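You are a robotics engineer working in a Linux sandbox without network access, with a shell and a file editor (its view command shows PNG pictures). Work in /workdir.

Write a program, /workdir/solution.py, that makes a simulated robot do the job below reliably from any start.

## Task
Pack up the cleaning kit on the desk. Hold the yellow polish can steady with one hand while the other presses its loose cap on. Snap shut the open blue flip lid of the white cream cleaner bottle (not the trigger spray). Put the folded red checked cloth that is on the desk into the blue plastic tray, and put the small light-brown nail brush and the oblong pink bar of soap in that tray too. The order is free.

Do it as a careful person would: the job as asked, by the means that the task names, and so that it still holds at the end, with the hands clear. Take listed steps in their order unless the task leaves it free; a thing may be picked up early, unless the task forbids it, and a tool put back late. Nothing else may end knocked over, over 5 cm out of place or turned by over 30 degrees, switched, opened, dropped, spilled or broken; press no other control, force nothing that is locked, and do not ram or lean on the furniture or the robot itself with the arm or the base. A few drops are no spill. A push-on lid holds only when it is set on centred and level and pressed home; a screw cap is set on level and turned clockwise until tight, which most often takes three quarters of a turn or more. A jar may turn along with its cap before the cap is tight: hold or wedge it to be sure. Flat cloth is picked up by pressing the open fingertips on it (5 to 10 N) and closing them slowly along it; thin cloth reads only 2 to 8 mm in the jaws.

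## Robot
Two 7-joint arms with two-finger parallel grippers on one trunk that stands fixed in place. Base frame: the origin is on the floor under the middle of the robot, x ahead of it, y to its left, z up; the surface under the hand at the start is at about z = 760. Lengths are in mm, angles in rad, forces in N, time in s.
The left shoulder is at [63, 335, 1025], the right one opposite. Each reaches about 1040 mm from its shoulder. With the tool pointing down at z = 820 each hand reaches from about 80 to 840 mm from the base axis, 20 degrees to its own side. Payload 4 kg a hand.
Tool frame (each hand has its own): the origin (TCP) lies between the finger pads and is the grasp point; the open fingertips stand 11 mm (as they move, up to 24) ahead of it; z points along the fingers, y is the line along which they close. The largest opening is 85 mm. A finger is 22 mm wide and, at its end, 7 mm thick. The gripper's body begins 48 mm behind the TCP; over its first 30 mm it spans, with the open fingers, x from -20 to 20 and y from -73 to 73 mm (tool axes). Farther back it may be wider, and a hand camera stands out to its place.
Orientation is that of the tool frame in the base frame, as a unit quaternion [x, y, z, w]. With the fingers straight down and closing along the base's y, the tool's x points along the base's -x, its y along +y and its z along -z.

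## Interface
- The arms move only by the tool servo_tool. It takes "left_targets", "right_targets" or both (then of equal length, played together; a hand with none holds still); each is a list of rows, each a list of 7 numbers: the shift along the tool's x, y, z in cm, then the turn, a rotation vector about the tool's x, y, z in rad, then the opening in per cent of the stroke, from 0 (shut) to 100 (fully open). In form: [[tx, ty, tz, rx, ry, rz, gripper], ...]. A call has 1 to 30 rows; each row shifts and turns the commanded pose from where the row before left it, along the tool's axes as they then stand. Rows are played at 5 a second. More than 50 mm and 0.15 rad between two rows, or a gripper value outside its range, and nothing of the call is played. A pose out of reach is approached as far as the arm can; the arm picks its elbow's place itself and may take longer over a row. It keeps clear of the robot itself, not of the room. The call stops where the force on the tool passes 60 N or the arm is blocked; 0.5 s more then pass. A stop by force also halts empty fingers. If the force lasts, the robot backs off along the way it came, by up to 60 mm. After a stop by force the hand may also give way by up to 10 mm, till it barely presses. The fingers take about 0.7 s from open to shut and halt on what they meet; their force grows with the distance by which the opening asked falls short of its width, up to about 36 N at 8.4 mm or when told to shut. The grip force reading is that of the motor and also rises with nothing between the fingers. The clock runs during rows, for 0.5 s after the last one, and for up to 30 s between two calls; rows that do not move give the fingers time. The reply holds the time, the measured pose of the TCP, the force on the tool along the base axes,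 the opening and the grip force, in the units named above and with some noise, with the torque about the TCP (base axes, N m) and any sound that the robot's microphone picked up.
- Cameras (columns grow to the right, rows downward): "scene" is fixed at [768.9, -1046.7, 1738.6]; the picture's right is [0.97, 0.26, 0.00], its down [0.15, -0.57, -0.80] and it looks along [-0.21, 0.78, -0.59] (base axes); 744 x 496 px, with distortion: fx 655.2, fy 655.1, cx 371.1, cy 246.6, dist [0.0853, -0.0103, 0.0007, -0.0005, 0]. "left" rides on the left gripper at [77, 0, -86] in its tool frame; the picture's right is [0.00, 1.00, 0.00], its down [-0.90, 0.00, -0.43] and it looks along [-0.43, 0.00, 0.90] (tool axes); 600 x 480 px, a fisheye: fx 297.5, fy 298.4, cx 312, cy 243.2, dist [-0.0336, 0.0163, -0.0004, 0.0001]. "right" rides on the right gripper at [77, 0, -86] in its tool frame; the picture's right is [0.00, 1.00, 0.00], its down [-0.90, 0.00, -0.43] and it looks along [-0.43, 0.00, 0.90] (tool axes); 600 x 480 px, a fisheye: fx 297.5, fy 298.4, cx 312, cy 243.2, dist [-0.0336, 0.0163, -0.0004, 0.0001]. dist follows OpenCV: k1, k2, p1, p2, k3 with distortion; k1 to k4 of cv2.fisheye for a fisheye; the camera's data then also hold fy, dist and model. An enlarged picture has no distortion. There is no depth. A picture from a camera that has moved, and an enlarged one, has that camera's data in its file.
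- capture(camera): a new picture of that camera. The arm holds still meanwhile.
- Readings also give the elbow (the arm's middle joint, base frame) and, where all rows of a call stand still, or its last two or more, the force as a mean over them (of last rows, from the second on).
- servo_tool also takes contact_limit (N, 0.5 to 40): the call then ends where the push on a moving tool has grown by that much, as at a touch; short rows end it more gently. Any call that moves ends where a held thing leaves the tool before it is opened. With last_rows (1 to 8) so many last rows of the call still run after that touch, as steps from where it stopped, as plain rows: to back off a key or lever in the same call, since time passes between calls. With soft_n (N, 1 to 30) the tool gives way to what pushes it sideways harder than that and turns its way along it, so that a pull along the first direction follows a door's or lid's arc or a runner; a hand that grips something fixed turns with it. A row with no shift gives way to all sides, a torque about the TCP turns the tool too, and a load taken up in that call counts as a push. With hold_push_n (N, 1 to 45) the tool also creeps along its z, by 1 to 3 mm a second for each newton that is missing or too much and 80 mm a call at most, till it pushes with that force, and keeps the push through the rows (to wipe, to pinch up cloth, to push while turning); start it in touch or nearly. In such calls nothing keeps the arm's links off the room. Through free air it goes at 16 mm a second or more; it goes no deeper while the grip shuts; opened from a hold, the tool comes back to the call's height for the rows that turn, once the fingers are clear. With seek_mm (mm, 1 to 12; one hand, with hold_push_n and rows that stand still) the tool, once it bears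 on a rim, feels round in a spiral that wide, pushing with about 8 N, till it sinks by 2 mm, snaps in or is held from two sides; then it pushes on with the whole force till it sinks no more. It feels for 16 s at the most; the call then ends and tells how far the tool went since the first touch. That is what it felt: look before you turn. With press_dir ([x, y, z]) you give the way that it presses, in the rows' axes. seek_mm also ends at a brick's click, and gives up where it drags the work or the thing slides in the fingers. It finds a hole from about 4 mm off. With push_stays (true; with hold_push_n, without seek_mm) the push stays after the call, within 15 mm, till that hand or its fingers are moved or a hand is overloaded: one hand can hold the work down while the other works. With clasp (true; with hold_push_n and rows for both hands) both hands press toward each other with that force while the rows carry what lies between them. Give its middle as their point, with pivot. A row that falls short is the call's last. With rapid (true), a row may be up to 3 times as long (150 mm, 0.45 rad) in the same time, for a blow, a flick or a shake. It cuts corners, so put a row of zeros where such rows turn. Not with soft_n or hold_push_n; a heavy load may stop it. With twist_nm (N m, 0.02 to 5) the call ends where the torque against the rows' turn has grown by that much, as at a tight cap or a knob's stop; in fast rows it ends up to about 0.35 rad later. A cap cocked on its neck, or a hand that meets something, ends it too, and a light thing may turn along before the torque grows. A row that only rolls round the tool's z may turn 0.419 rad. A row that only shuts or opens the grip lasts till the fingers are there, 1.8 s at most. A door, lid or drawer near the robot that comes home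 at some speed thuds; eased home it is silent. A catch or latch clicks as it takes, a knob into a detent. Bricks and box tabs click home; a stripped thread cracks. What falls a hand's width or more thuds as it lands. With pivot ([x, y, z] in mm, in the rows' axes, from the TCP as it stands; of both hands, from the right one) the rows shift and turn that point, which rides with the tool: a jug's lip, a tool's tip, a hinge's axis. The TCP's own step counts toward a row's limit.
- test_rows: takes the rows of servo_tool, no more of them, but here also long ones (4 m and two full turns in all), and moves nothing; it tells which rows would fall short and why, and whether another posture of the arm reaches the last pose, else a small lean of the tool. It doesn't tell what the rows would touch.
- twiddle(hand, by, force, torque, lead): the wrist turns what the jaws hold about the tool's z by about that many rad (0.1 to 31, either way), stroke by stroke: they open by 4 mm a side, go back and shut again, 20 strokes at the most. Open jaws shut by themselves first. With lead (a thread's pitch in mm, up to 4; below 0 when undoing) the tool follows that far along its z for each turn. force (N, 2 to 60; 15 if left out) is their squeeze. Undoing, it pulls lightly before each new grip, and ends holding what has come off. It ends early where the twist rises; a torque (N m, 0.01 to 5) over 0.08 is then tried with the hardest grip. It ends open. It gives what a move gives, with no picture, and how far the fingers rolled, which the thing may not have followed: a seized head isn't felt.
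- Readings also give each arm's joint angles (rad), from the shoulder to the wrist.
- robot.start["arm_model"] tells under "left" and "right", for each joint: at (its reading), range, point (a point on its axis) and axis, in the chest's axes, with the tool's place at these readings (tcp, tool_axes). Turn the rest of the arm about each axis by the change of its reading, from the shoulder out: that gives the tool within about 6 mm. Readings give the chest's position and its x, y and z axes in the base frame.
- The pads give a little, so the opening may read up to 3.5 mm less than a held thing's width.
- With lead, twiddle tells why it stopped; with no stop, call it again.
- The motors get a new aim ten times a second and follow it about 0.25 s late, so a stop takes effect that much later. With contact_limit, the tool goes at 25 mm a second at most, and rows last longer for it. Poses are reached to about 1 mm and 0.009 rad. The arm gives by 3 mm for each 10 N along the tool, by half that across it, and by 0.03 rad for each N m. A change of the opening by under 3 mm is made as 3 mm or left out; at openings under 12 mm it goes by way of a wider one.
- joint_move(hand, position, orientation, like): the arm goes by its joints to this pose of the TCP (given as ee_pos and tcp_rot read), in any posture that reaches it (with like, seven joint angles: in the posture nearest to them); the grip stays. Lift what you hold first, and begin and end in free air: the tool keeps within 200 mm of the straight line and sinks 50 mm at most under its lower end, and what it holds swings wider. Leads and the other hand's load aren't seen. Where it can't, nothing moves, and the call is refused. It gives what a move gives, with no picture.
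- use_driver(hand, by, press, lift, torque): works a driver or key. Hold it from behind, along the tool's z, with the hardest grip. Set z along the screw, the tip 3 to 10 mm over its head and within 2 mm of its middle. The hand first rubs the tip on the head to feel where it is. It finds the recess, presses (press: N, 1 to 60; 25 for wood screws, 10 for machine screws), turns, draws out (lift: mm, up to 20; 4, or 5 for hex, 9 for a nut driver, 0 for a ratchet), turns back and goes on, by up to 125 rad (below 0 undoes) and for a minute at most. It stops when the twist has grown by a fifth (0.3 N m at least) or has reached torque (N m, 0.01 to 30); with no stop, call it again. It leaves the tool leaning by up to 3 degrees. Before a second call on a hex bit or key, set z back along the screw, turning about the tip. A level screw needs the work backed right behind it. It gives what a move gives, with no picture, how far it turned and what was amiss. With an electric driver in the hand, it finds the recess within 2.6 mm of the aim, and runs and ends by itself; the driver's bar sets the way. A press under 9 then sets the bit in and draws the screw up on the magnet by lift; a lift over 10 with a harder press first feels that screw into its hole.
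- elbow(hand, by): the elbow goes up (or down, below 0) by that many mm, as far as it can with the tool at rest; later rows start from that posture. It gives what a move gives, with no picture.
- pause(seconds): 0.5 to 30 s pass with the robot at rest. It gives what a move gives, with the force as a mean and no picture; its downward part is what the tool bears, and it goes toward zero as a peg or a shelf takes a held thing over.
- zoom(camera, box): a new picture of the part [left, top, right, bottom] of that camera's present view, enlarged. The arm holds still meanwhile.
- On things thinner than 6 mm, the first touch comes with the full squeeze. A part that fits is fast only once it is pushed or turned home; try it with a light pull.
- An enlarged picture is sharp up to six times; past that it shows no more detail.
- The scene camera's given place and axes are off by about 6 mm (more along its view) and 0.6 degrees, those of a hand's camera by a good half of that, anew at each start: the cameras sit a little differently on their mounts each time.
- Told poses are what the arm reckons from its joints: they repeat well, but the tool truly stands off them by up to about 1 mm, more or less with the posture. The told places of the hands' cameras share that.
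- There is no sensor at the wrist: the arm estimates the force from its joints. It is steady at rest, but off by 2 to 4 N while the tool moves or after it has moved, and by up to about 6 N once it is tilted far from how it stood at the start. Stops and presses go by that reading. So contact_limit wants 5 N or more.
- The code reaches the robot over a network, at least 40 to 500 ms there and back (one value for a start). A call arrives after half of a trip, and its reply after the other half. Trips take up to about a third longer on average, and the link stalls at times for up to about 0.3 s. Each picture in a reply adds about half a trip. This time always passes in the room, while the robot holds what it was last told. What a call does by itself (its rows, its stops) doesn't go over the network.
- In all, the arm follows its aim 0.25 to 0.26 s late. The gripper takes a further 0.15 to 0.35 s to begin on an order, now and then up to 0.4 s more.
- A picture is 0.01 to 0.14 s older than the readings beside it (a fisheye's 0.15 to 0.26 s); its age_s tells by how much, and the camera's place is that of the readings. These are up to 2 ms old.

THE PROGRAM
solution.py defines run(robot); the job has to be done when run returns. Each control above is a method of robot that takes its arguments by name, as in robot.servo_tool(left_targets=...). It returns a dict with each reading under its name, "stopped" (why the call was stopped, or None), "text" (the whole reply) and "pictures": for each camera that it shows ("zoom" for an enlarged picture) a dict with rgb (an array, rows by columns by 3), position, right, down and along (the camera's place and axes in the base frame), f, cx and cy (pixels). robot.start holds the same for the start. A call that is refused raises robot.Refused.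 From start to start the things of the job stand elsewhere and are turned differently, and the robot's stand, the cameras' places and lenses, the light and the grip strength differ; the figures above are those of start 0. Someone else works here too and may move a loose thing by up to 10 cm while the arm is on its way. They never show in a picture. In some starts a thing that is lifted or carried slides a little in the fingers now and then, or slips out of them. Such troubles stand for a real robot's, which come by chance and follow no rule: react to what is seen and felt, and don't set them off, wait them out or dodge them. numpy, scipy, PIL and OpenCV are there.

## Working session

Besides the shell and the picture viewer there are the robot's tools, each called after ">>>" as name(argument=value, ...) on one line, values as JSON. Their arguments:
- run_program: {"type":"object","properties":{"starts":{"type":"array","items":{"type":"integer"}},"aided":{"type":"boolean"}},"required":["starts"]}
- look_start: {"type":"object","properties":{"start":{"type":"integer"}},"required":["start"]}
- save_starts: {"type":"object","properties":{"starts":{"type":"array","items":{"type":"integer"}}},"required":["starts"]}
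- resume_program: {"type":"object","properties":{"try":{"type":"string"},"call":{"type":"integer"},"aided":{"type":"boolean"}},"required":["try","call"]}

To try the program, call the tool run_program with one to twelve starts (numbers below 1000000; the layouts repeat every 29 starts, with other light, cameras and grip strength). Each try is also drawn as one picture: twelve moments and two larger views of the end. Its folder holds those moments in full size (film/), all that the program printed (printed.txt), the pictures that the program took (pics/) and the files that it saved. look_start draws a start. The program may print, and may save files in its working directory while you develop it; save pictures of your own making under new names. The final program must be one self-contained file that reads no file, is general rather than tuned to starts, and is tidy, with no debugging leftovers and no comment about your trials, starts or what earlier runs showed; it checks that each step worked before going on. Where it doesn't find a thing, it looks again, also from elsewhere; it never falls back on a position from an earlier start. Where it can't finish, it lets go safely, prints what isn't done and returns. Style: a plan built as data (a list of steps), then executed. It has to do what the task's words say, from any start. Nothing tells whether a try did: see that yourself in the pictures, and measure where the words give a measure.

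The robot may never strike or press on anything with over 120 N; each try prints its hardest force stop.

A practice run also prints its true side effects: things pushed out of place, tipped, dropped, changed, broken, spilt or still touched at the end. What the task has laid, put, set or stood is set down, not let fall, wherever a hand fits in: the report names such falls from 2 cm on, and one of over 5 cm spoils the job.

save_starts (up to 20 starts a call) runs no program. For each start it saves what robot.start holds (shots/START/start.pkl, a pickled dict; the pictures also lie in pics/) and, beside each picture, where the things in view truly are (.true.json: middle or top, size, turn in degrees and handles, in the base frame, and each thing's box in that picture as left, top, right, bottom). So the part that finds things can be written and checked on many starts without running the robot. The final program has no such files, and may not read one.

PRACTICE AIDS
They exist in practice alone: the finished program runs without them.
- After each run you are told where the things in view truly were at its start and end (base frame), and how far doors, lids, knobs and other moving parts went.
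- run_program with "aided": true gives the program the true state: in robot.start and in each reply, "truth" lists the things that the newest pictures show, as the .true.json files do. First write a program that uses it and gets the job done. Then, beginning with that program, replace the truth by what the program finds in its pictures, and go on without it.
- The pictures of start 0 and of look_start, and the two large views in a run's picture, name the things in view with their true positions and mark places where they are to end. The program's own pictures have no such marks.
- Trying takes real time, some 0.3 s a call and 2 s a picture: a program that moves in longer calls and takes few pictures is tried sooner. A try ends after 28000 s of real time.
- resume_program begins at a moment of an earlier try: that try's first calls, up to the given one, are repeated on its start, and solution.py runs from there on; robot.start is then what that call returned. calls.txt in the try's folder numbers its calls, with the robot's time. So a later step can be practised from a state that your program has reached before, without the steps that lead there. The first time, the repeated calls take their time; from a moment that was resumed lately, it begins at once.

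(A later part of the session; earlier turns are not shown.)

```bash
cd /workdir; cat dev/p4_clutter.py dev/p3_arm.py dev/p5_desk.py
```

```text
class Clutter:
    """Whatever else stands on the desk, and the wall: what is left when every line of sight that
    ends on the bare desk is carved out of the room."""
    STEP, XS, YS, HEIGHT = 10, (200, 1250), (-800, 700), 300

    def __init__(self, views, things):
        bare, strange = [], []
        for view in views:
            known = np.zeros(view.light.shape, np.uint8)
            for thing in things:
                length, width, height = thing.size
                hull = [ring(length + 16, width + 16, CORNERS[thing.kind], z) for z in (0, height + 10)]
                cv2.fillConvexPoly(known, cv2.convexHull(view.project(thing.placed(np.vstack(hull))).astype(np.int32)), 1)
            bare.append(view.colour(desk_brown) * view.open)
            strange.append((view.open - bare[-1]) * (1 - known))

        def shown(maps, height):
            spots = level(DESK + height, self.XS, self.YS, self.STEP)
            return np.array([view.sample(image, spots) > 0.6 for view, image in zip(views, maps)])

        top = ndimage.binary_opening(shown(bare, 0).sum(axis=0) >= 2, iterations=2)
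        labels = ndimage.label(top)[0]
        top = labels == np.argmax(np.bincount(labels[top]))
        desk = np.zeros(top.shape, np.uint8)
        cv2.fillConvexPoly(desk, cv2.convexHull(np.argwhere(top)[:, ::-1].astype(np.int32)), 1)
        self.inland = ndimage.distance_transform_edt(desk, self.STEP)
        standing = ndimage.binary_opening((self.inland > 20) & (shown(strange, 8).sum(axis=0) >= 2), np.ones((2, 2)))
        solid = np.zeros(top.shape + (45,), bool)
        for layer in range(self.HEIGHT // self.STEP):
            standing &= ~shown(bare, self.STEP * layer + 8).any(axis=0)
            solid[..., layer] = standing
        solid[np.flatnonzero(desk.any(axis=1))[-1] + 1:] = True
        self.field = ndimage.distance_transform_edt(~solid, self.STEP) - self.STEP / 2

    def look_up(self, table, points):
        cells = (points - [self.XS[0], self.YS[0], DESK + self.STEP / 2]) / self.STEP
        return ndimage.map_coordinates(table, np.moveaxis(cells, -1, 0)[:table.ndim], order=1, mode="nearest")

    def distance(self, points):
        return self.look_up(self.field, points)

    def edge_distance(self, point):
        """How far a point lies in from the desk's edges."""
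        return self.look_up(self.inland, point[None])[0]


# --------------------------------------------------------------------------- the arms

SIDES = {"left": 1, "right": -1}
UPPER_ARM, FOREARM, HAND, STROKE = 420.8, 314.3, 309.5, 85.0
DOWN, LEVEL = 1, -1                     # the ways the wrist bends: to work from above, or from the side


def shoulder(side):
    return np.array([61.0, SIDES[side] * 332.0, 1025.0])


def bearing(side, point):
    """The heading from the shoulder to a point."""
    way = point - shoulder(side)
    return np.arctan2(way[..., 1], way[..., 0])


def fingertip(opening):
    """How far the fingertips stand ahead of the TCP."""
    return 24 - 13 * (opening / STROKE) ** 2.6


def hand_balls(opening):
    """Balls (x, y, z, radius) that fill the gripper, its camera and the wrist, in the tool's axes."""
    tip, half = fingertip(opening), opening / 2
    finger = [(x, half + 4, tip - z, 5) for x in (-6, 6) for z in (5, 17, 30)]
    finger += [(0, half + 10, tip - 41, 14), (0, 21 + 0.8 * half, tip - 60, 18), (0, 46 + 0.12 * opening, -80, 19),
               (0, 22, -69, 22), (0, 30, -98, 26)]
    paired = np.array(finger + [(57, 24, -154, 29)], float)
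    single = [(82, 0, -98, 21), (52, 0, -104, 19), (-33, 0, -102, 27), (0, 0, -125, 42)]
    single += [(0, 0, -z, 50) for z in np.linspace(165, HAND, 5)]
    return np.vstack([paired, paired * [1, -1, 1, 1], single])


def posture(side, pose):
    """For tool poses: the elbow's place and the joint angles when the elbow stands up, and the wrist's
    distance from the shoulder."""
    way = pose.backed(HAND).p - shoulder(side)
    far = np.linalg.norm(way, axis=-1)
    span = np.clip(far, 200, UPPER_ARM + FOREARM - 0.01)
    heading = np.arctan2(way[..., 1], way[..., 0])
    lean = np.arccos(way[..., 2] / far) - np.arccos((UPPER_ARM ** 2 + span ** 2 - FOREARM ** 2) / (2 * UPPER_ARM * span))
    bend = np.arccos((span ** 2 - UPPER_ARM ** 2 - FOREARM ** 2) / (2 * UPPER_ARM * FOREARM))
    elbow = shoulder(side) + UPPER_ARM * (spin(2, heading) @ spin(1, lean))[..., 2]
    m = np.swapaxes(spin(2, heading) @ spin(1, lean + bend), -1, -2) @ pose.R @ spin(2, math.pi)
    way = np.where(m[..., 0, 2] < 0, -1, 1)
    twist, flex = np.arctan2(way * m[..., 1, 2], way * m[..., 0, 2]), way * np.arccos(np.clip(m[..., 2, 2], -1, 1))
    roll = np.arctan2(way * m[..., 2, 1], -way * m[..., 2, 0])
    sign = SIDES[side]
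    return elbow, np.stack([-sign * heading, lean, 0 * lean, bend, sign * twist, flex, sign * roll], axis=-1), far


def in_reach(joints, far, margin):
    return (far > 262 + 3 * margin) & (far < 731 - margin) & (np.abs(joints[..., 5:]) < [1.98, 2.85]).all(axis=-1)


def strain(side, pose, wrist):
    """How awkward poses are with the wrist bent this way; endless where they are out of reach."""
    _, joints, far = posture(side, pose)
    twist, flex, roll = np.moveaxis(joints[..., 4:], -1, 0)
    cost = (np.maximum(far - 690, 0) / 30 + (twist / 1.5) ** 2 + (roll / 2.2) ** 2
            + 5 * np.maximum(0.4 - wrist * flex, 0) + 4 * np.maximum(0.25 - joints[..., 1], 0))
    return np.where(in_reach(joints, far, 7) & (wrist * flex > 0.18) & (np.abs(twist) < 1.4), cost, np.inf)


def arm_balls(side, pose, opening, load=None, elbow=None):
    """Balls that fill the whole arm and its load at these poses, in the base frame."""
    balls = hand_balls(opening) if load is None else np.vstack([hand_balls(opening), load])
    elbow = (posture(side, pose)[0] if elbow is None else elbow)[..., None, :]
    wrist = pose.backed(HAND).p[..., None, :]
    shares = np.linspace(0, 0.84, 6)[:, None]
    links = [elbow + shares * (end - elbow) for end in (wrist, shoulder(side))]
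    centres = np.concatenate([pose.carry(balls[:, :3]), *links], axis=-2)
    radii = np.concatenate([balls[:, 3], np.full(2 * len(shares), 58.0)])
    return np.concatenate([centres, np.broadcast_to(radii[:, None], centres.shape[:-1] + (1,))], axis=-1)


class Arm:
    """One arm: its latest readings and its plain moves."""

    def __init__(self, robot, side):
        self.robot, self.side = robot, side
        self.asked = STROKE             # the opening it was last told
        self.held = None                # the kind of thing in its jaws
        self.load = None                # balls round that thing while it is carried, in the tool's axes
        self.source = None              # the pose at which that thing was taken
        self.tint = None                # of the desk in its camera
        self.sounds = ""
        self.read(robot.start)

    def read(self, reply):
        position, turn, self.width, force, elbow, joints = (
            reply[f"{self.side}_{name}"] for name in ("ee_pos", "tcp_rot", "width", "force", "elbow", "joint angles"))
        self.pose = Pose(np.array(position, float), Rotation.from_quat(turn).as_matrix())
        self.force, self.elbow, self.joints = np.array(force), np.array(elbow), np.array(joints)
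        self.sounds += str(reply.get("heard") or "")

    def balls(self):
        return arm_balls(self.side, self.pose, min(self.width, STROKE), self.load, self.elbow)

    def play(self, rows, **options):
        """Play rows; returns why they were stopped, if they were."""
        for first in range(0, len(rows), 30):
            reply = self.robot.servo_tool(**{self.side + "_targets": rows[first:first + 30]}, **options)
            self.read(reply)
            if reply["stopped"]:
                return reply["stopped"]
        return None

    def row(self, shift=(0, 0, 0), turn=(0, 0, 0)):
        return [*(float(mm) / 10 for mm in shift), *map(float, turn), float(np.clip(100 * self.asked / STROKE, 0, 100))]

    def follow(self, poses, step, **options):
        """Go straight from pose to pose, by this many mm a row; returns why it was stopped, if it was."""
        rows, last = [], self.pose
        for pose in poses:
            far, angle = last.gap(pose)
            if far < 0.1 and angle < 0.001:
                continue
            count = math.ceil(max(far / step, angle / min(0.12, step / 150)))
            way, turn = last.toward(pose, count + 1), last.turn_to(pose) / count
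            rows += [self.row((way.p[i + 1] - way.p[i]) @ way.R[i], turn) for i in range(count)]
            last = pose
        return self.play(rows, **options)

    def move(self, *poses, step=35, **options):
        """Go through free air."""
        stopped = self.follow(poses, step, **options)
        if not stopped and self.pose.gap(poses[-1])[0] > 4:
            stopped = self.follow(poses[-1:], 10, **options)
        if stopped:
            raise Trouble(f"the {self.side} hand was stopped: {stopped}")
        far, angle = self.pose.gap(poses[-1])
        if far > 8 or angle > 0.08:
            raise Trouble(f"the {self.side} hand fell short by {far:.0f} mm")

    def creep(self, pose):
        """Go slowly to a pose close to things, ready to stop at a touch."""
        self.move(pose, step=5, contact_limit=14)

    def sink(self, depth, force, step=2.0):
        """Go down until the push has grown by this force; tells whether it did."""
        return bool(self.follow([self.pose.raised(-depth)], step, contact_limit=force))

    def grip(self, opening):
        if self.asked != min(opening, STROKE):
            self.asked = min(opening, STROKE)
            self.play([self.row()] * 2)

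    def swing(self, pose, tries=3):
        """Go by the joints into the elbow-up posture at a pose."""
        try:
            self.read(self.robot.joint_move(hand=self.side, position=pose.p.tolist(),
                                            orientation=Rotation.from_matrix(pose.R).as_quat().tolist(),
                                            like=posture(self.side, pose)[1].tolist()))
        except self.robot.Refused:
            if tries == 1:
                raise
            self.swing(pose, tries - 1)


# --------------------------------------------------------------------------- what is known, and getting about

ALOFT = DESK + 370                      # high enough over everything for a hand to swing freely


def station(x, y, heading, pitch):
    return Pose(np.array([x, y, ALOFT]), facing(rad(heading), rad(pitch)))


RESTS = {DOWN: {"left": station(540, 480, -5, 14), "right": station(540, -480, 5, 14)},
         LEVEL: {"left": station(700, 380, 4, 88), "right": station(700, -380, -4, 88)}}
LOOKOUTS = [("right", station(440, -340, 5, 36)), ("left", station(440, 120, -5, 36)),
            ("left", station(640, 300, 0, 28)), ("right", station(640, -140, 5, 28))]
MORE_LOOKOUTS = [("right", station(400, -200, 20, 8)), ("left", station(400, 260, -20, 8)),
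                 ("right", station(730, -300, 10, 32)), ("left", station(730, 90, -15, 36))]
KINDS = ("can", "cap", "bottle", "tray", "cloth", "soap", "brush")
# Balls (x, y, z, radius) round a thing that hangs in the fingers, in its own axes.
FILLINGS = {"soap": [(x, y, 15, 19) for x in (-26, 0, 26) for y in (-12, 12)],
            "brush": [(x, 0, 18, 23) for x in (-30, -10, 10, 30)],
            "cap": [(0, 0, 26, 37)], "can": [(0, 0, z, 31) for z in (31, 65, 100, 135, 168)],
            "cloth": [(0, 0, -20, 55), (-50, 0, -55, 55), (50, 0, -55, 55)]}


def filling(thing, grasp):
    """The balls round a thing, in the axes of the tool that takes it."""
    balls = np.array(FILLINGS[thing.kind], float)
    return np.column_stack([(thing.placed(balls[:, :3]) - grasp.p) @ grasp.R, balls[:, 3]])


def ways_out(side, pose):
    """Poses round and above one, turned as it is or squarely away from the shoulder."""
    ahead, across, rise, square = grid([60, 0, -80, -160], [-110, 0, 110], [0, 25, 65, 130, 200, 280], [False, True])
    points = pose.p + np.column_stack([ahead, across, rise]) @ spin(2, bearing(side, pose.p)).T
    squared = facing(bearing(side, points), max(pose.attitude()[1], rad(25)))
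    return Pose(points, np.where(square[:, None, None], squared, pose.R))


class Desk:
    """The arms, the things as last seen, and the ways between them."""

    def __init__(self, robot):
        self.robot = robot
        self.arms = {side: Arm(robot, side) for side in SIDES}
        self.things = {}
        self.clutter = None
        self.fastened = set()           # the things whose lid or cap was heard and seen to be home
        self.can_home = None            # where the can stood before it was first shifted

    def other(self, arm):
        return next(each for each in self.arms.values() if each is not arm)

    # ---- seeing

    def look(self, arm):
        picture = self.robot.capture(camera=arm.side)["pictures"][arm.side]
        view = View(picture, arm.tint, np.vstack([each.balls() for each in self.arms.values()]))
        arm.tint = view.tint
        return view

    def note(self, kind, views, near=None):
        """Find a thing in the views and keep its place; returns it, or None."""
        thing = find(kind, views, [each for each in self.things.values() if each.kind != kind], near)
        if thing:
            self.things[kind] = thing
        return thing

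    def sight(self, kind, views):
        """The thing, found anew round where it was."""
        thing = self.note(kind, views, self.things[kind])
        if not thing:
            del self.things[kind]
            raise Trouble(f"the {kind} is not where it was")
        return thing

    def tour(self, lookouts):
        views = []
        for side, pose in lookouts:
            self.travel(self.arms[side], pose)
            views.append(self.look(self.arms[side]))
        return views

    def survey(self, wanted):
        """Look over the whole desk and take stock, from further places where a wanted thing stays hidden."""
        views = self.tour(LOOKOUTS)
        for kind in KINDS[2:] if "can" in self.fastened else KINDS:
            if not self.note(kind, views, self.things.get(kind)) and kind in wanted:
                self.things.pop(kind, None)
        missing = [kind for kind in wanted if kind not in self.things]
        more = self.tour(MORE_LOOKOUTS) if missing else []
        for kind in missing:
            if not self.note(kind, views + more):
                self.note(kind, more)
        self.clutter = self.clutter or Clutter(views, self.things.values())

    def locate(self, kinds):
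        if not set(kinds) <= set(self.things):
            for arm in self.arms.values():
                self.park(arm)
            self.survey(kinds)
        for kind in set(kinds) - set(self.things):
            raise Trouble(f"the {kind} is nowhere to be seen")

    # ---- judging poses

    def clearance(self, balls, skip=(), other=None):
        """For each set of balls, its least gap to the things, the clutter and the other arm's balls."""
        centres, radii = balls[..., :3], balls[..., 3]
        gaps = [distance(thing, centres) for kind, thing in self.things.items() if kind not in skip]
        gaps.append(radii + 20 + 10 * (centres[..., 2] - radii - DESK))   # fingertips may all but touch the desk
        if self.clutter:
            gaps.append(self.clutter.distance(centres))
        if other is not None:
            gaps.append((cdist(centres.reshape(-1, 3), other[:, :3]) - other[:, 3]).min(axis=1).reshape(radii.shape) - 8)
        return (np.min(gaps, axis=0) - radii).min(axis=-1)

    def rate(self, side, stages, opening, skip=(), other=None, wrist=DOWN, least=6):
        """A cost for each candidate, whose poses are given stage by stage; endless for those that won't do."""
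        cost = np.max([strain(side, poses, wrist) for poses in stages], axis=0)
        fit = np.isfinite(cost)
        if fit.any():
            gap = np.min([self.clearance(arm_balls(side, poses[fit], opening), skip, other) for poses in stages], axis=0)
            cost[fit] += np.where(gap < least, np.inf, (np.maximum(28 - gap, 0) / 12) ** 2)
        return cost

    # ---- getting about

    def route(self, arm, goal):
        """A short clear way to a pose, as a list of corners: one near its start, one near its end, and the end."""
        other = self.other(arm).balls()

        def gaps_at(poses):
            return self.clearance(arm_balls(arm.side, poses, min(arm.width, STROKE), arm.load), other=other)

        def length(start, end):
            far, angle = start.gap(end)
            return np.maximum(far, 250 * angle)

        def toll(start, end, count):
            poses = start.toward(end, count)
            _, joints, far = posture(arm.side, poses)
            gaps = gaps_at(poses)
            sound = ((in_reach(joints, far, 0) & (gaps > least))[1:] & (np.abs(np.diff(joints, axis=0)).max(axis=-1) < 0.6))
            risk = np.maximum(3.5 - gaps / 10, 0) ** 2 + (arm.load is not None) * ((poses.p[..., 2] - DESK) / 120) ** 2
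            return np.where(sound.all(axis=0), length(start, end) * (1 + risk.mean(axis=0)), np.inf)

        least = min(8, gaps_at(arm.pose[None])[0] - 2, gaps_at(goal[None])[0] - 2)
        outs, ins = ways_out(arm.side, arm.pose), ways_out(arm.side, goal)
        i, j = grid(np.arange(len(outs.p)), np.arange(len(ins.p)))
        ends = toll(arm.pose[None], outs, 14)[i] + toll(goal[None], ins, 14)[j]
        bound = ends + length(outs[i], ins[j])
        order = np.argsort(bound)[:np.isfinite(bound).sum()]
        best, lowest = None, np.inf
        for batch in np.array_split(order, len(order) // 30 + 1):
            if not len(batch) or bound[batch[0]] > 0.85 * lowest:
                break
            cost = ends[batch] + toll(outs[i[batch]], ins[j[batch]], 32)
            if cost.min() < lowest:
                best, lowest = batch[np.argmin(cost)], cost.min()
        if best is None:
            raise Trouble(f"there is no clear way for the {arm.side} hand")
        return outs[i[best]], ins[j[best]], goal

    def travel(self, arm, goal):
        """Take a hand to a pose; the wrist changes its bend high up at the hand's resting place."""
        now, then = (DOWN if posture(arm.side, pose)[1][5] > 0 else LEVEL for pose in (arm.pose, goal))
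        if now != then:
            self.travel(arm, RESTS[now][arm.side])
            arm.swing(RESTS[then][arm.side])
        if max(arm.pose.gap(goal)[0], 100 * arm.pose.gap(goal)[1]) > 2:
            arm.move(*self.route(arm, goal), step=35 if arm.load is None else 25)
        if goal.p[2] >= ALOFT and np.abs(arm.joints - posture(arm.side, goal)[1]).max() > 0.4:
            arm.swing(goal)

    def park(self, arm):
        self.travel(arm, RESTS[DOWN][arm.side])

    def close_in(self, arm, kind, grasp, distances):
        """Go up to a grasp along the fingers, looking from each distance; returns the grasp as it came to be."""
        self.travel(arm, grasp.backed(distances[0]))
        for back in (*distances[1:], 0):
            before, view = self.things[kind], self.look(arm)
            after = self.sight(kind, [view])
            if kind == "can":
                after.foot = np.array([*yellow_edge(view, after.foot + BAND[1] * UP, begins=False)[:2], DESK])
            turn = wrapped(after.yaw - before.yaw, math.pi) if kind in ("soap", "brush") else 0.0
            grasp = Pose(after.foot + spin(2, turn) @ (grasp.p - before.foot), spin(2, turn) @ grasp.R)
            gap = self.clearance(arm_balls(arm.side, grasp[None], arm.asked), (kind,), self.other(arm).balls())[0]
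            if np.linalg.norm(after.foot - before.foot) > (40 if kind == "cloth" else 20) or abs(turn) > 0.3 or gap < 1:
                raise Trouble(f"the {kind} is not quite where it was")
            arm.creep(grasp.backed(back))
        return grasp
```

```bash
cd /workdir; cat dev/p6_skills.py
```

```text
# --------------------------------------------------------------------------- taking and setting down

HELD_WIDTHS = {"soap": (46, 63), "brush": (29, 41), "cap": (49, 60), "can": (52, 61), "cloth": (1.5, 25)}
PRESSES = (12, 20, 28, 36, 45)
OPENINGS = {"soap": STROKE, "brush": 72}


def cheapest(options, complaint):
    """The first items of the option (cost, ...) that costs least."""
    cost, *choice = min(options, key=lambda option: option[0], default=(np.inf,))
    if not np.isfinite(cost):
        raise Trouble(complaint)
    return choice


def approach(grasps, farthest=90):
    return [grasps, grasps.backed(farthest / 2), grasps.backed(farthest)]


def check_hold(arm, kind):
    low, high = HELD_WIDTHS[kind]
    if not low < arm.width < high:
        raise Trouble(f"the {kind} is not in the {arm.side} hand, whose jaws read {arm.width:.0f} mm")


def lift(desk, arm, thing, height):
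    """Raise the thing that the jaws have shut on, and check that it comes along."""
    check_hold(arm, thing.kind)
    arm.held, arm.load, arm.source = thing.kind, filling(thing, arm.pose), arm.pose
    del desk.things[thing.kind]
    arm.move(arm.pose.raised(height), step=15)
    check_hold(arm, thing.kind)


def lower_to_touch(arm, height):
    """Sink until something bears the load, expected with the TCP at this height.  A touch that
    comes early counts only if it comes again."""
    for _ in range(4):
        top = arm.pose.p[2]
        touched = arm.sink(max(top - height, 0) + 10, 6, step=3)
        if not touched or arm.pose.p[2] < height + 3 or top - arm.pose.p[2] < 3:
            return touched
    return True


def release(arm, opening):
    arm.grip(opening)
    arm.held = arm.load = None


def press_home(arm, forces):
    """Press down harder and harder until something is heard to snap; tells whether it was."""
    for force in forces:
        if not arm.sounds:
            arm.play([arm.row()] * 6, hold_push_n=force, press_dir=(-UP @ arm.pose.R).tolist())
    return bool(arm.sounds)


def tip_on(point, R, lead=0.0):
    """Poses that put the lowest edge of the shut fingertips on a point; lead picks a place along that edge."""
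    edge = np.stack([-11 * np.tanh(30 * R[..., 2, 0]), lead + 0 * R[..., 2, 0], fingertip(0) + 0 * R[..., 2, 0]], axis=-1)
    return Pose(point - (R @ edge[..., None])[..., 0], R)


# --------------------------------------------------------------------------- the flip lid

def lid_stroke(bottle, R, angles):
    """Poses whose fingertips lie on the back of the lid when it stands open by these angles."""
    lead = -7 * np.sign(R[..., 1] @ bottle.axes[:, 0])
    return [tip_on(bottle.placed(HINGE + spin(1, angle) @ [-29, 0, LID_TOP + 3]), R, lead) for angle in angles]


def view_bottle(desk, arm):
    """See the bottle's top close up from two sides."""
    above = desk.things["bottle"].foot + (HINGE[2] + 100) * UP
    R = facing(bearing(arm.side, above), rad(12))
    poses = [Pose(above + R @ [-55, across, 0], R) for across in (115, -115)]
    return desk.sight("bottle", desk.tour([(arm.side, pose) for pose in poses]))


def shut_lid(desk):
    """Swing the lid over with the shut fingertips and press it until it clicks."""
    arm = min(desk.arms.values(), key=lambda each: np.linalg.norm(desk.things["bottle"].foot - shoulder(each.side)))
    desk.park(desk.other(arm))
    bottle = view_bottle(desk, arm)
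    angles = np.linspace(min(max(bottle.lid + rad(32), rad(112)), rad(170)), 0, 12)
    R = facing(*grid(bottle.yaw + rad([90, -90]), rad([0, 15, 30])))
    stroke = lid_stroke(bottle, R, angles)
    cost = desk.rate(arm.side, [stroke[0].raised(55), stroke[0], stroke[-1]], 0, ("bottle",), desk.other(arm).balls())
    R, = cheapest(zip(cost + 2 * R[:, 2, 0], R), "the flip lid is out of reach")
    desk.travel(arm, lid_stroke(bottle, R, angles)[0].raised(55))
    seen = desk.sight("bottle", [desk.look(arm)])
    if np.linalg.norm(seen.foot - bottle.foot) > 10:
        raise Trouble("the bottle is not quite where it was")
    desk.things["bottle"] = bottle
    stroke = lid_stroke(bottle, R, angles)
    arm.grip(0)
    arm.creep(stroke[0])
    arm.sounds = ""
    arm.follow(stroke[1:], 3, contact_limit=15)
    clicked = arm.pose.gap(stroke[-1])[0] < 8 and press_home(arm, PRESSES)
    arm.move(arm.pose.raised(60), step=15)
    arm.grip(STROKE)
    if view_bottle(desk, arm).lid < rad(25) and clicked:
        desk.fastened.add("bottle")


# --------------------------------------------------------------------------- filling the tray

FLOOR = 3.0                             # the tray's floor stands this far over the desk
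GATHERED = (170, 135, 42)               # size of the cloth once it has been pinched up and set down


def in_tray(desk, kind):
    if kind not in desk.things or "tray" not in desk.things:
        return False
    thing = desk.things[kind]
    return plan_distance(desk.things["tray"].local(thing.foot), TRAY_FLOOR, 12) < (-25 if kind == "cloth" else -5)


def berth(desk, side, thing, grasp, opening, near=None):
    """The best place in the tray for a thing that is taken by this grasp, if need be near an earlier
    choice: its cost, the tool's pose and the thing as it will lie."""
    tray = desk.things["tray"]
    heading, pitch = grasp.attitude()
    x, y, yaw = grid(np.arange(-102, 103, 12.0), np.arange(-80, 81, 10.0), tray.yaw + rad(np.arange(0, 360, 15)))
    feet = tray.placed(np.column_stack([x, y, np.full(len(x), FLOOR)]))
    edges = Pose(feet, spin(2, yaw)).carry(ring(*thing.size[:2], CORNERS[thing.kind], 10)[::2])
    room = -plan_distance(tray.local(edges), TRAY_FLOOR, 12).max(axis=1)
    x, y, yaw, feet, edges, room = (each[room > 0] for each in (x, y, yaw, feet, edges, room))
    poses = Pose(feet + spin(2, yaw - heading) @ (grasp.p - thing.foot), facing(yaw, pitch))
    cost = desk.rate(side, [poses, poses.raised(75)], opening, (thing.kind, "cloth"), least=4)
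    cost += np.maximum(8 - room, 0) / 8 - np.abs(x) / 40 + (np.abs(y) / 30 if thing.kind == "cloth" else -np.abs(y) / 60)
    for kind in ("cloth", "soap", "brush"):
        if kind != thing.kind and kind in desk.things:
            gap = distance(desk.things[kind], np.concatenate([edges, feet[:, None]], axis=1)).min(axis=1)
            cost += np.maximum(12 - gap, 0) / 3 + np.where((gap < 3) & ("cloth" not in (kind, thing.kind)), np.inf, 0)
    far, angle = (near or grasp).gap(poses)
    best = np.argmin(cost + (far / 100 + angle) * (1 if near else 0.1))
    return cost[best], poses[best], replace(thing, foot=feet[best], yaw=yaw[best])


def carry_to_tray(desk, arm, thing, grasp, opening, height):
    """Bring the held thing to this height over its place in the tray; returns the pose to set it down at."""
    pose = None
    for _ in range(4):
        tray = desk.things["tray"]
        pose, laid = cheapest([berth(desk, arm.side, thing, grasp, opening, pose)], f"no room for the {thing.kind}")
        desk.travel(arm, pose.raised(height))
        check_hold(arm, thing.kind)
        seen = desk.sight("tray", [desk.look(each) for each in desk.arms.values()])
        if np.linalg.norm(seen.foot - tray.foot) < 8 and abs(wrapped(seen.yaw - tray.yaw, math.pi)) < 0.06:
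            return pose, laid
    raise Trouble("the tray does not stay put")


def leave_in_tray(desk, arm, laid, opening):
    """Let go, rise and see where the thing lies."""
    release(arm, opening)
    arm.move(arm.pose.raised(75), step=15)
    desk.things[laid.kind] = laid
    arm.grip(STROKE)
    desk.travel(arm, Pose(laid.foot, facing(bearing(arm.side, laid.foot), rad(10))).backed(200))
    desk.sight(laid.kind, [desk.look(arm)])


def stow_cloth(desk):
    """Pinch the cloth up by its middle and let it down into one end of the tray."""
    cloth = desk.things["cloth"]
    grasps = turned_about(cloth.foot + 45 * UP, facing(cloth.yaw + rad([0, 90, 180, 270]), 0))
    arm, grasp = cheapest([(cost + np.linalg.norm(cloth.foot - shoulder(side)) / 200, arm, grasps[i])
                           for side, arm in desk.arms.items()
                           for i, cost in enumerate(desk.rate(side, approach(grasps, 120), STROKE, ("cloth",)))],
                          "the cloth is out of reach")
    desk.park(desk.other(arm))
    desk.close_in(arm, "cloth", grasp, (130, 50))
    if not lower_to_touch(arm, DESK + 16):
        raise Trouble("the fingertips did not meet the cloth")
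    arm.play([arm.row()] * 3, hold_push_n=8)
    rows = []
    for arm.asked in np.linspace(0.95 * STROKE, 0, 20):
        rows.append(arm.row())
    arm.play(rows + rows[-1:] * 3, hold_push_n=8)
    grasp = Pose(np.array([*arm.pose.p[:2], DESK + 34]), arm.pose.R)
    cloth = Thing("cloth", np.array([*arm.pose.p[:2], DESK]), grasp.attitude()[0], extent=GATHERED)
    lift(desk, arm, cloth, 170)
    pose, laid = carry_to_tray(desk, arm, cloth, grasp, 50, 185)
    arm.follow([pose], 15, contact_limit=8)
    check_hold(arm, "cloth")
    leave_in_tray(desk, arm, laid, 50)


def bar_grasp(desk, thing, skip=()):
    """The best arm and grasp across an oblong thing, with their cost.  The jaws may stand askew to it:
    it turns to them as they shut."""
    width, height = thing.size[1], 15 if thing.kind == "soap" else 23
    flip, skew, pitch, bank, slide = grid([0, 180], [-27, -18, -9, 0, 9, 18, 27], [0, 12, 24, 34, 44, 54], [-8, 0, 8], [-14, 0, 14])
    R = facing(thing.yaw + rad(flip + skew), rad(pitch), rad(bank))
    tips = np.array([(x, y, fingertip(width)) for x in (-10, 10) for y in (-width / 2 - 6, width / 2 + 6)])
    short = 2 - height - (R[:, 2] @ tips.T).min(axis=1)
    grasps = Pose(thing.placed(np.column_stack([slide, 0 * slide, height + 0 * slide])), R).backed((short / -R[:, 2, 2])[:, None])
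    price = (skew / 18) ** 2 + np.abs(bank) / 5 + np.abs(slide) / 14 + (pitch / 55) ** 2
    options = []
    for side, arm in desk.arms.items():
        cost = price + desk.rate(side, approach(grasps) + [grasps.raised(45)], OPENINGS[thing.kind], (thing.kind, *skip))
        for tilt in np.unique(pitch):
            best = np.argmin(np.where(pitch == tilt, cost, np.inf))
            if pitch[best] == tilt:
                options.append((cost[best], arm, grasps[best]))
    for option in sorted(options, key=lambda option: option[0]):
        if np.isfinite(option[0]) and np.isfinite(berth(desk, option[1].side, thing, option[2], width + 14)[0]):
            return option
    return np.inf, None, None


def stow_bar(desk, kind):
    """Take the soap or the brush and set it down on the tray's floor."""
    thing = desk.things[kind]
    cost, arm, grasp = bar_grasp(desk, thing)
    if "can" in desk.things and cost > 3:
        freer, free_arm, free_grasp = bar_grasp(desk, thing, ("can",))
        if cost > freer + 3:
            shift_can_from(desk, np.vstack([arm_balls(free_arm.side, pose, STROKE) for pose in approach(free_grasp)]))
            cost, arm, grasp = bar_grasp(desk, thing)
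    if arm is None:
        raise Trouble(f"no grasp reaches the {kind}")
    desk.park(desk.other(arm))
    arm.grip(OPENINGS[kind])
    grasp = desk.close_in(arm, kind, grasp, (90, 40))
    arm.grip(0)
    thing = replace(desk.things[kind], yaw=grasp.attitude()[0])
    lift(desk, arm, thing, 45)
    opening = arm.width + 14
    pose, laid = carry_to_tray(desk, arm, thing, grasp, opening, 75)
    arm.follow([pose.raised(20)], 5, contact_limit=10)
    lower_to_touch(arm, pose.p[2])
    leave_in_tray(desk, arm, laid, opening)


# --------------------------------------------------------------------------- the can and its cap

CAN_GRIP, CAP_GRIP = 118.0, 34.0        # heights at which they are held, over their own undersides


def can_plan(desk, suits):
    """The arm and the grasp to hold the can by, and the least shift after which suits(arm, pose, can) holds."""
    can = desk.things["can"]
    options = []
    for side, arm in desk.arms.items():
        headings = bearing(side, can.foot) + rad(np.arange(-72, 73, 12))
        holds = turned_about(can.foot + CAN_GRIP * UP, facing(headings, rad(85)))
        costs = desk.rate(side, approach(holds, 120), STROKE, ("can",), wrist=LEVEL)
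        for i in np.flatnonzero(np.isfinite(costs)):
            options.append((costs[i], arm, holds[i], np.zeros(3)))
            options += [(costs[i] + 3 + far / 50, arm, holds[i], spin(2, rad(way)) @ [far, 0, 0])
                        for far in (45, 90, 140, 200) for way in range(0, 360, 30)]
    best = (np.inf,)
    for cost, arm, hold, shift in sorted(options, key=lambda option: option[0]):
        if cost >= best[0]:
            break
        if can_way_is_clear(desk, arm, hold, shift):
            total = cost + suits(arm, hold.shifted(shift), replace(can, foot=can.foot + shift))
            best = min(best, (total, arm, hold, shift), key=lambda option: option[0])
    return cheapest([best], "the can can't be held where it is needed")


def can_way_is_clear(desk, arm, hold, shift):
    can = desk.things["can"]
    way = hold.toward(hold.shifted(shift), 9)
    gaps = desk.clearance(arm_balls(arm.side, way.raised(6), STROKE, filling(can, hold)), ("can",))
    return (np.isfinite(strain(arm.side, way[1:], LEVEL)).all() and gaps.min() > min(12, gaps[0] - 1)
            and desk.clutter.edge_distance(can.foot + shift) > 50) or not shift.any()


def take_can(desk, arm, hold):
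    desk.park(desk.other(arm))
    desk.close_in(arm, "can", hold, (120, 60))
    arm.grip(0)
    check_hold(arm, "can")
    arm.held = "can"
    desk.things["can"] = Thing("can", np.array([*arm.pose.p[:2], DESK]))


def carry_can(desk, arm, shift):
    """Carry the can just clear of the desk and stand it down again, still held."""
    if not shift.any():
        return
    start = arm.pose
    if desk.can_home is None:
        desk.can_home = desk.things["can"].foot
    arm.move(start.raised(7), start.raised(7).shifted(shift), step=10)
    desk.things["can"] = Thing("can", np.array([*arm.pose.p[:2], DESK]))
    lower_to_touch(arm, start.p[2])
    check_hold(arm, "can")


def leave_can(arm):
    release(arm, STROKE)
    arm.move(arm.pose.backed(110), step=15)


def shift_can_from(desk, balls):
    """Stand the can clear of the room that another move needs."""
    def suits(arm, pose, can):
        return 0 if (distance(can, balls[:, :3]) - balls[:, 3]).min() > 30 else np.inf

    arm, hold, shift = can_plan(desk, suits)
    take_can(desk, arm, hold)
    carry_can(desk, arm, shift)
    leave_can(arm)


def capping(desk, side, can, holder_balls):
    """The cost of the best way to cap the held can, the grasp on the cap and the pose that seats it."""
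    heading, pitch = np.meshgrid(rad(np.arange(0, 360, 15)), rad([0, 12, 22, 31, 39, 46]))
    R = facing(heading.ravel(), pitch.ravel())
    picks = turned_about(desk.things["cap"].foot + CAP_GRIP * UP, R)
    seats = picks.shifted(can.foot + CAP_SEAT * UP - desk.things["cap"].foot)
    seat_cost = desk.rate(side, [seats, seats.raised(55)], STROKE, ("cap", "can"), holder_balls).reshape(pitch.shape)
    if not np.isfinite(seat_cost).any():
        return np.inf, None, None
    can_balls = np.column_stack([can.foot + np.array(FILLINGS["can"])[:, :3], np.array(FILLINGS["can"])[:, 3] - 6])
    pick_cost = desk.rate(side, approach(picks) + [picks.raised(45)], STROKE, ("cap", "can"),
                          np.vstack([holder_balls, can_balls])).reshape(pitch.shape)
    total = pick_cost.min(axis=1) + seat_cost.min(axis=1) + (pitch[:, 0] / rad(40)) ** 2
    row = np.argmin(total)
    pick, seat = (row * pitch.shape[1] + np.argmin(cost[row]) for cost in (pick_cost, seat_cost))
    return total[row], picks[pick], seats[seat]


def centre_cap(desk, holder, capper):
    """Steer the cap over the can by the holding hand's camera; returns how far it has to sink."""
    hang = -CAP_GRIP * UP
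    for _ in range(5):
        check_hold(capper, "cap")
        view = desk.look(holder)
        seat = yellow_edge(view, desk.things["can"].foot + BAND[1] * UP, begins=False) + (CAP_SEAT - BAND[1]) * UP
        hang = yellow_edge(view, capper.pose.p + hang, begins=True) - capper.pose.p
        way = seat - capper.pose.p - hang
        if np.linalg.norm(way[:2]) < 1.6:
            return -way[2]
        capper.move(capper.pose.shifted(way * [1, 1, 0]), step=5)
    raise Trouble("the cap can't be centred over the can")


def set_cap_on(desk, holder, capper, seat):
    """Let the held cap down over the can's dome until it sits on its seat."""
    desk.travel(capper, seat.raised(55))
    for _ in range(3):
        capper.move(Pose(np.array([*capper.pose.p[:2], seat.p[2] + 37]), seat.R), step=8)
        seated = capper.pose.p[2] - centre_cap(desk, holder, capper)
        capper.sounds = ""
        if lower_to_touch(capper, seated) and capper.pose.p[2] < seated + 6:
            return check_hold(capper, "cap")
    capper.move(capper.pose.raised(40), step=8)
    raise Trouble("the cap does not sit down on the can")


def press_cap(desk, capper):
    """Press the cap by its sides and, if that is not enough, on its top; tells whether it snapped on."""
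    snapped = press_home(capper, PRESSES[:2])
    release(capper, STROKE)
    capper.move(capper.pose.raised(55), step=12)
    if not snapped:
        capper.grip(0)
        top = tip_on(desk.things["can"].foot + (CAP_SEAT + SIZES["cap"][2]) * UP, capper.pose.R)
        capper.move(top.raised(15), step=10)
        snapped = lower_to_touch(capper, top.p[2]) and press_home(capper, PRESSES[1:])
        capper.move(capper.pose.raised(40), step=12)
        capper.grip(STROKE)
    return snapped


def cap_can(desk):
    """Hold the can with one hand; with the other set the cap on and press it home."""
    holder, hold, shift = can_plan(
        desk, lambda arm, pose, can: capping(desk, desk.other(arm).side, can, arm_balls(arm.side, pose, 57))[0])
    capper = desk.other(holder)
    take_can(desk, holder, hold)
    carry_can(desk, holder, shift)
    can = desk.things["can"]
    grasp, seat = cheapest([capping(desk, capper.side, can, holder.balls())], "the cap can't be brought to the can")
    desk.close_in(capper, "cap", grasp, (90, 45))
    capper.grip(47)
    lift(desk, capper, desk.things["cap"], 45)
    set_cap_on(desk, holder, capper, seat)
    if press_cap(desk, capper):
        desk.fastened.add("can")
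    desk.park(capper)
    if desk.can_home is not None and can_way_is_clear(desk, holder, holder.pose, desk.can_home - can.foot):
        carry_can(desk, holder, desk.can_home - can.foot)
    leave_can(holder)


# --------------------------------------------------------------------------- the job

def get_ready(desk):
    """Turn both hands' cameras toward the desk and take stock of it."""
    for side, pose in LOOKOUTS[:2]:
        desk.arms[side].swing(pose)
    desk.survey(KINDS)


def put_back(desk, arm):
    """Bring the held thing to where it was taken from."""
    check_hold(arm, arm.held)
    desk.travel(arm, arm.source.raised(170 if arm.held == "cloth" else 45))


def let_go(desk, arm):
    """After trouble: set down whatever is held, and open the jaws clear of it."""
    if arm.held == "can":
        leave_can(arm)
    elif arm.held:
        attempt(desk, put_back, arm)
        if arm.width > HELD_WIDTHS[arm.held][0]:
            lower_to_touch(arm, arm.source.p[2])
        release(arm, arm.width + 20)
        arm.move(arm.pose.raised(70), step=15)
    arm.grip(STROKE)


@dataclass
class Step:
    what: str
    needs: tuple                        # the things whose places it has to know
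    do: callable
    done: callable


def stowing(kind, name, do):
    return Step(f"put the {name} in the tray", (kind, "tray"), do, partial(in_tray, kind=kind))


PLAN = [
    Step("look over the desk", (), get_ready, lambda desk: desk.clutter is not None),
    Step("snap the flip lid shut", ("bottle",), shut_lid, lambda desk: "bottle" in desk.fastened),
    stowing("cloth", "cloth", stow_cloth),
    stowing("soap", "soap", partial(stow_bar, kind="soap")),
    stowing("brush", "nail brush", partial(stow_bar, kind="brush")),
    Step("press the cap on the can", ("can", "cap"), cap_can, lambda desk: "can" in desk.fastened),
]
ROUNDS, TRIES = 2, 3


def attempt(desk, action, subject):
    """Tells whether the action ran through."""
    try:
        action(desk, subject)
        return True
    except (Trouble, desk.robot.Refused) as trouble:
        print(trouble)
        return False


def carry_out(desk, step):
    desk.locate(step.needs)
    if not step.done(desk):
        step.do(desk)


def run(robot):
    desk = Desk(robot)
    for step in PLAN * ROUNDS:
        for _ in range(TRIES):
            if not step.done(desk) and not attempt(desk, carry_out, step):
                for arm in sorted(desk.arms.values(), key=lambda each: each.held == "can"):
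                    attempt(desk, let_go, arm)
    for arm in desk.arms.values():
        attempt(desk, Desk.park, arm)
    undone = [step.what for step in PLAN if not step.done(desk)]
    print("Not done: " + "; ".join(undone) if undone else "All done.")
```

```bash
cd /workdir; cat dev/debug.py dev/vlib.py dev/v6.py dev/ed.py; ls runs | tail -30
```

```text
# ---- DEV ONLY
import re, pickle, time, traceback
_NAMES=dict(can='furniture polish can',cap='lid',bottle='cream cleaner',cloth='checked cloth',tray='blue plastic tray',brush='nail brush',soap='bar of soap')
_T={}; _LOG=[]; _VIEWS=[]; _S={'n':0,'t':0}
def _log(*a): _LOG.append(' '.join(str(x) for x in a))
def _r(v,n=0): return str(np.round(np.asarray(v,float),n).tolist()).replace('.0,',',').replace('.0]',']').replace(' ','')
def _inhand(h,P):
    k=_S['desk'].arms[h].held if 'desk' in _S else None; t=k and _T.get(_NAMES[k])
    return f"[{k} {_r((np.array(t['centre'])-P.p)@P.R)} t{t.get('tilt')}]" if t and t['n']==_S['n'] else ''
class _Spy:
    def __init__(s,r): s._r=r; s.start=r.start; s.Refused=r.Refused
    def __getattr__(s,name):
        f=getattr(s._r,name)
        def g(**k):
            r=f(**k); _S['n']+=1
            held=[_NAMES[a.held] for a in _S['desk'].arms.values() if a.held] if 'desk' in _S else []
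            for t in [t for t in r.get('truth') or [] if t['name'] in _NAMES.values() and t.get('centre',[0,0])[1]>-650]:
                o=_T.get(t['name']); _T[t['name']]=dict(t,n=_S['n'])
                if o and 'centre' in t and t['name'] not in held and np.linalg.norm(np.subtract(o['centre'],t['centre']))>6: _log(f"   JUMP#{o['n']}-{_S['n']}",t['name'],_r(o['centre']),_r(t['centre']),o.get('yaw'),t.get('yaw'),t.get('tilt'))
            h=k.get('hand') or k.get('camera') or ('left' if 'left_targets' in k else 'right')
            if r.get('stopped'): r['stopped']=re.sub(r'stopped in row (\d+) \(\w+ hand\): ',r'r\1 ',r['stopped']).split('; the commanded')[0]
            if h+'_ee_pos' in r:
                _S['t']=r['clock']; P=Pose(np.array(r[h+'_ee_pos']),Rotation.from_quat(r[h+'_tcp_rot']).as_matrix())
                o={a:b for a,b in k.items() if a in('contact_limit','hold_push_n')}
                _log(f"#{_S['n']} t{r['clock']:.0f} {h[0]} {'swing' if name=='joint_move' else len(k.get(h+'_targets',[]))}",*o.values(),_r(P.p,1),_r(np.degrees(P.attitude())),'F'+_r(r[h+'_force']),f"w{r[h+'_width']}",'J'+_r(r[h+'_joint angles'][2:],1),
                     ('STOP '+r['stopped'][:110].replace('the force on the tool changed by as much as was asked','touch')) if r['stopped'] else '',('HEARD '+str(r['heard'])) if r.get('heard') else '',_inhand(h,P))
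            return r
        return g
def _tr(k):
    t=_T.get(_NAMES[k]); return t and {a:b for a,b in t.items() if a in('centre','yaw','tilt','foot_top_z','n')}
_note=Desk.note
def _note2(self,kind,views,near=None):
    others=[e for e in self.things.values() if e.kind!=kind]; t=_note(self,kind,views,near); tr=_T.get(_NAMES[kind]); e=''
    if t and tr:
        e='err'+_r(t.foot[:2]-np.array(tr['centre'][:2]))+' %.0fd'%wrapped(np.degrees(t.yaw)-tr.get('yaw',0)-(90 if kind in('tray','bottle') else 0),360 if kind=='bottle' else 180)*(kind not in('can','cap','cloth'))+f" z{tr['centre'][2]:.0f} tilt{tr.get('tilt')}"
    q='' if not t else _r(t.size) if kind=='cloth' else 'q%.2f'%agreement(t,[Window(v,t,others,20) for v in views])[0]
    _log(f"   see#{_S['n']}",kind,len(views),_r(t.foot[:2]) if t else f'NONE {_tr(kind)}',f'{np.degrees(t.yaw):.0f}' if t else '',f'lid{np.degrees(t.lid):.0f}' if t and kind=='bottle' else '',q,e); return t
Desk.note=_note2
def _look(self,arm):
    picture=self.robot.capture(camera=arm.side)['pictures'][arm.side]; balls=np.vstack([e.balls() for e in self.arms.values()])
    view=View(picture,arm.tint,balls); arm.tint=view.tint
    _VIEWS.append(dict(n=_S['n'],side=arm.side,picture={a:b for a,b in picture.items() if a!='rgb'},jpg=cv2.imencode('.png',picture['rgb'])[1],tint=view.tint,balls=balls,truth=dict(_T),things={k:(t.foot,t.yaw,t.lid,t.extent) for k,t in self.things.items()},poses={s:(a.pose.p,a.pose.R) for s,a in self.arms.items()}))
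    return view
Desk.look=_look
_ye=yellow_edge
def yellow_edge(view,guess,begins):
    r=_ye(view,guess,begins); t=_tr('cap' if begins else 'can')
    _log('   edge','cap' if begins else 'can',_r(r,1),'err',t and _r(r-[*t['centre'][:2],t['foot_top_z'][0]+(0 if begins else 160)],1)); return r
_attempt=attempt
def attempt(desk,action,subject):
    _S['desk']=desk; _log('==',action.__name__,getattr(subject,'what',None) or subject.side,f'cpu{time.process_time():.0f}')
    def a(d,s):
        try: action(d,s)
        except (Trouble,desk.robot.Refused) as e: _log('TROUBLE',e); print(f"#{_S['n']}",end=' '); raise
    return _attempt(desk,a,subject)
_run=run
def run(robot):
    try: _run(_Spy(robot))
    except Exception: _log(traceback.format_exc()); raise
    finally:
        open('log.txt','w').write('\n'.join(_LOG)+'\n'); pickle.dump(_VIEWS,open('views.pkl','wb'))
import sys,time,pickle,glob; sys.path.insert(0,'.')
exec(open('dev/final.py').read())
NAMES=dict(can='furniture polish can',cap='lid',bottle='cream cleaner',cloth='checked cloth',tray='blue plastic tray',brush='nail brush',soap='bar of soap')
def runviews(run,ns=None):
    out={}
    for d in pickle.load(open(f'runs/{run}/views.pkl','rb')):
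        if ns is not None and d['n'] not in ns: continue
        p=dict(d['picture'],rgb=cv2.imdecode(d['jpg'],1)); v=View(p,np.r_[d["tint"],130][:3],d['balls']); v.rgb=p['rgb']; v.d=d; out[d['n']]=v
    return out
def tthing(T,k):
    tr=T[NAMES[k]]; z=tr['foot_top_z'][0] if 'foot_top_z' in tr else 760.
    return Thing(k,np.array([*tr['centre'][:2],z]),rad(tr.get('yaw',0)+(90 if k in('tray','bottle') else 0)),rad(80))
def crop(v,thing,S=150,pad=1.3,more=()):
    u=v.project(np.vstack([q for q,_ in coloured_parts(thing)])); u=np.clip(u,0,[600,480]); m=(u.max(0)+u.min(0))/2; h=int((u.max(0)-u.min(0)).max()*pad)+4
    s=S/h; M=np.array([[s,0,S/2-s*m[0]],[0,s,S/2-s*m[1]]])
    a=cv2.warpAffine(v.rgb,M,(S,S),flags=cv2.INTER_CUBIC)
    mp=(np.dstack([v.colour(COLOURS[thing.kind]),v.colour(white)*.6,(1-v.open)*.7])*255).astype(np.uint8); b=cv2.warpAffine(mp,M,(S,S))
    for t in (thing,*more):
      for pts,_ in coloured_parts(t):
        q=(pts-v.origin)@v.axes.T; hull=cv2.convexHull((q[:,:2]/np.maximum(q[:,2:],1)).astype(np.float32),returnPoints=False)[:,0]
        P=pts[hull]; P=np.vstack([np.linspace(x,y,8) for x,y in zip(P,np.roll(P,-1,0))])
        cv2.polylines(b,[np.round((v.project(P)*s+M[:,2])*16).astype(np.int32)],True,(255,255,255) if t is thing else (255,255,0),1,cv2.LINE_AA,4)
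    return np.hstack([a,b])
def sheet(ims,cols,f='view/a.png'):
    ims=list(ims)+[0*ims[0]]*(-len(ims)%cols)
    cv2.imwrite(f,np.vstack([np.hstack(ims[i:i+cols]) for i in range(0,len(ims),cols)])[...,::-1])
exec(open('dev/vlib.py').read())
ims=[]
for run in('012_start5','012_start6','012_start11'):
    V=list(runviews(run,[d['n'] for d in pickle.load(open(f'runs/{run}/views.pkl','rb'))[:2]]).values())
    for v in V[:1]:
        P=Pose(*v.d['poses'][v.d['side']]); S=3; im=cv2.resize(np.clip(v.rgb[270:440,130:500]*1.5,0,255).astype(np.uint8),None,fx=S,fy=S,interpolation=cv2.INTER_CUBIC)
        for s in(1,-1):
            pts=np.array([(x,s*y,z) for x in(-11,11) for y in(42.5,49.5) for z in(11,-26)],float)
            for i in range(8):
                for j in(1,2,4):
                    if not i&j:
                        q=(v.project(P.carry(np.linspace(pts[i],pts[i|j],6)))+.5-[130,270])*S-.5
                        cv2.polylines(im,[np.round(q*16).astype(np.int32)],False,(255,0,0),1,cv2.LINE_AA,4)
        ims.append(im)
sheet(ims,1)
def sub(f,a,b,n=1):
    f='/workdir/dev/'+f; s=open(f).read(); assert s.count(a)>=1,(f,a); assert n==0 or s.count(a)==1,('many',a); open(f,'w').write(s.replace(a,b))
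def cut(f,a,b,new):
    f='/workdir/dev/'+f; s=open(f).read(); i=s.index(a); j=s.index(b,i) if b else len(s); open(f,'w').write(s[:i]+new+s[j:])
007_start4
007_start5
007_start6
007_start8
008_start1
008_start11
008_start12
008_start14
008_start15
008_start16
008_start2
008_start3
008_start7
008_start9
009_start0
010_start0
010_start2
010_start3
011_start0
011_start1
011_start3
011_start4
012_start10
012_start11
012_start12
012_start5
012_start6
012_start7
012_start8
012_start9
```

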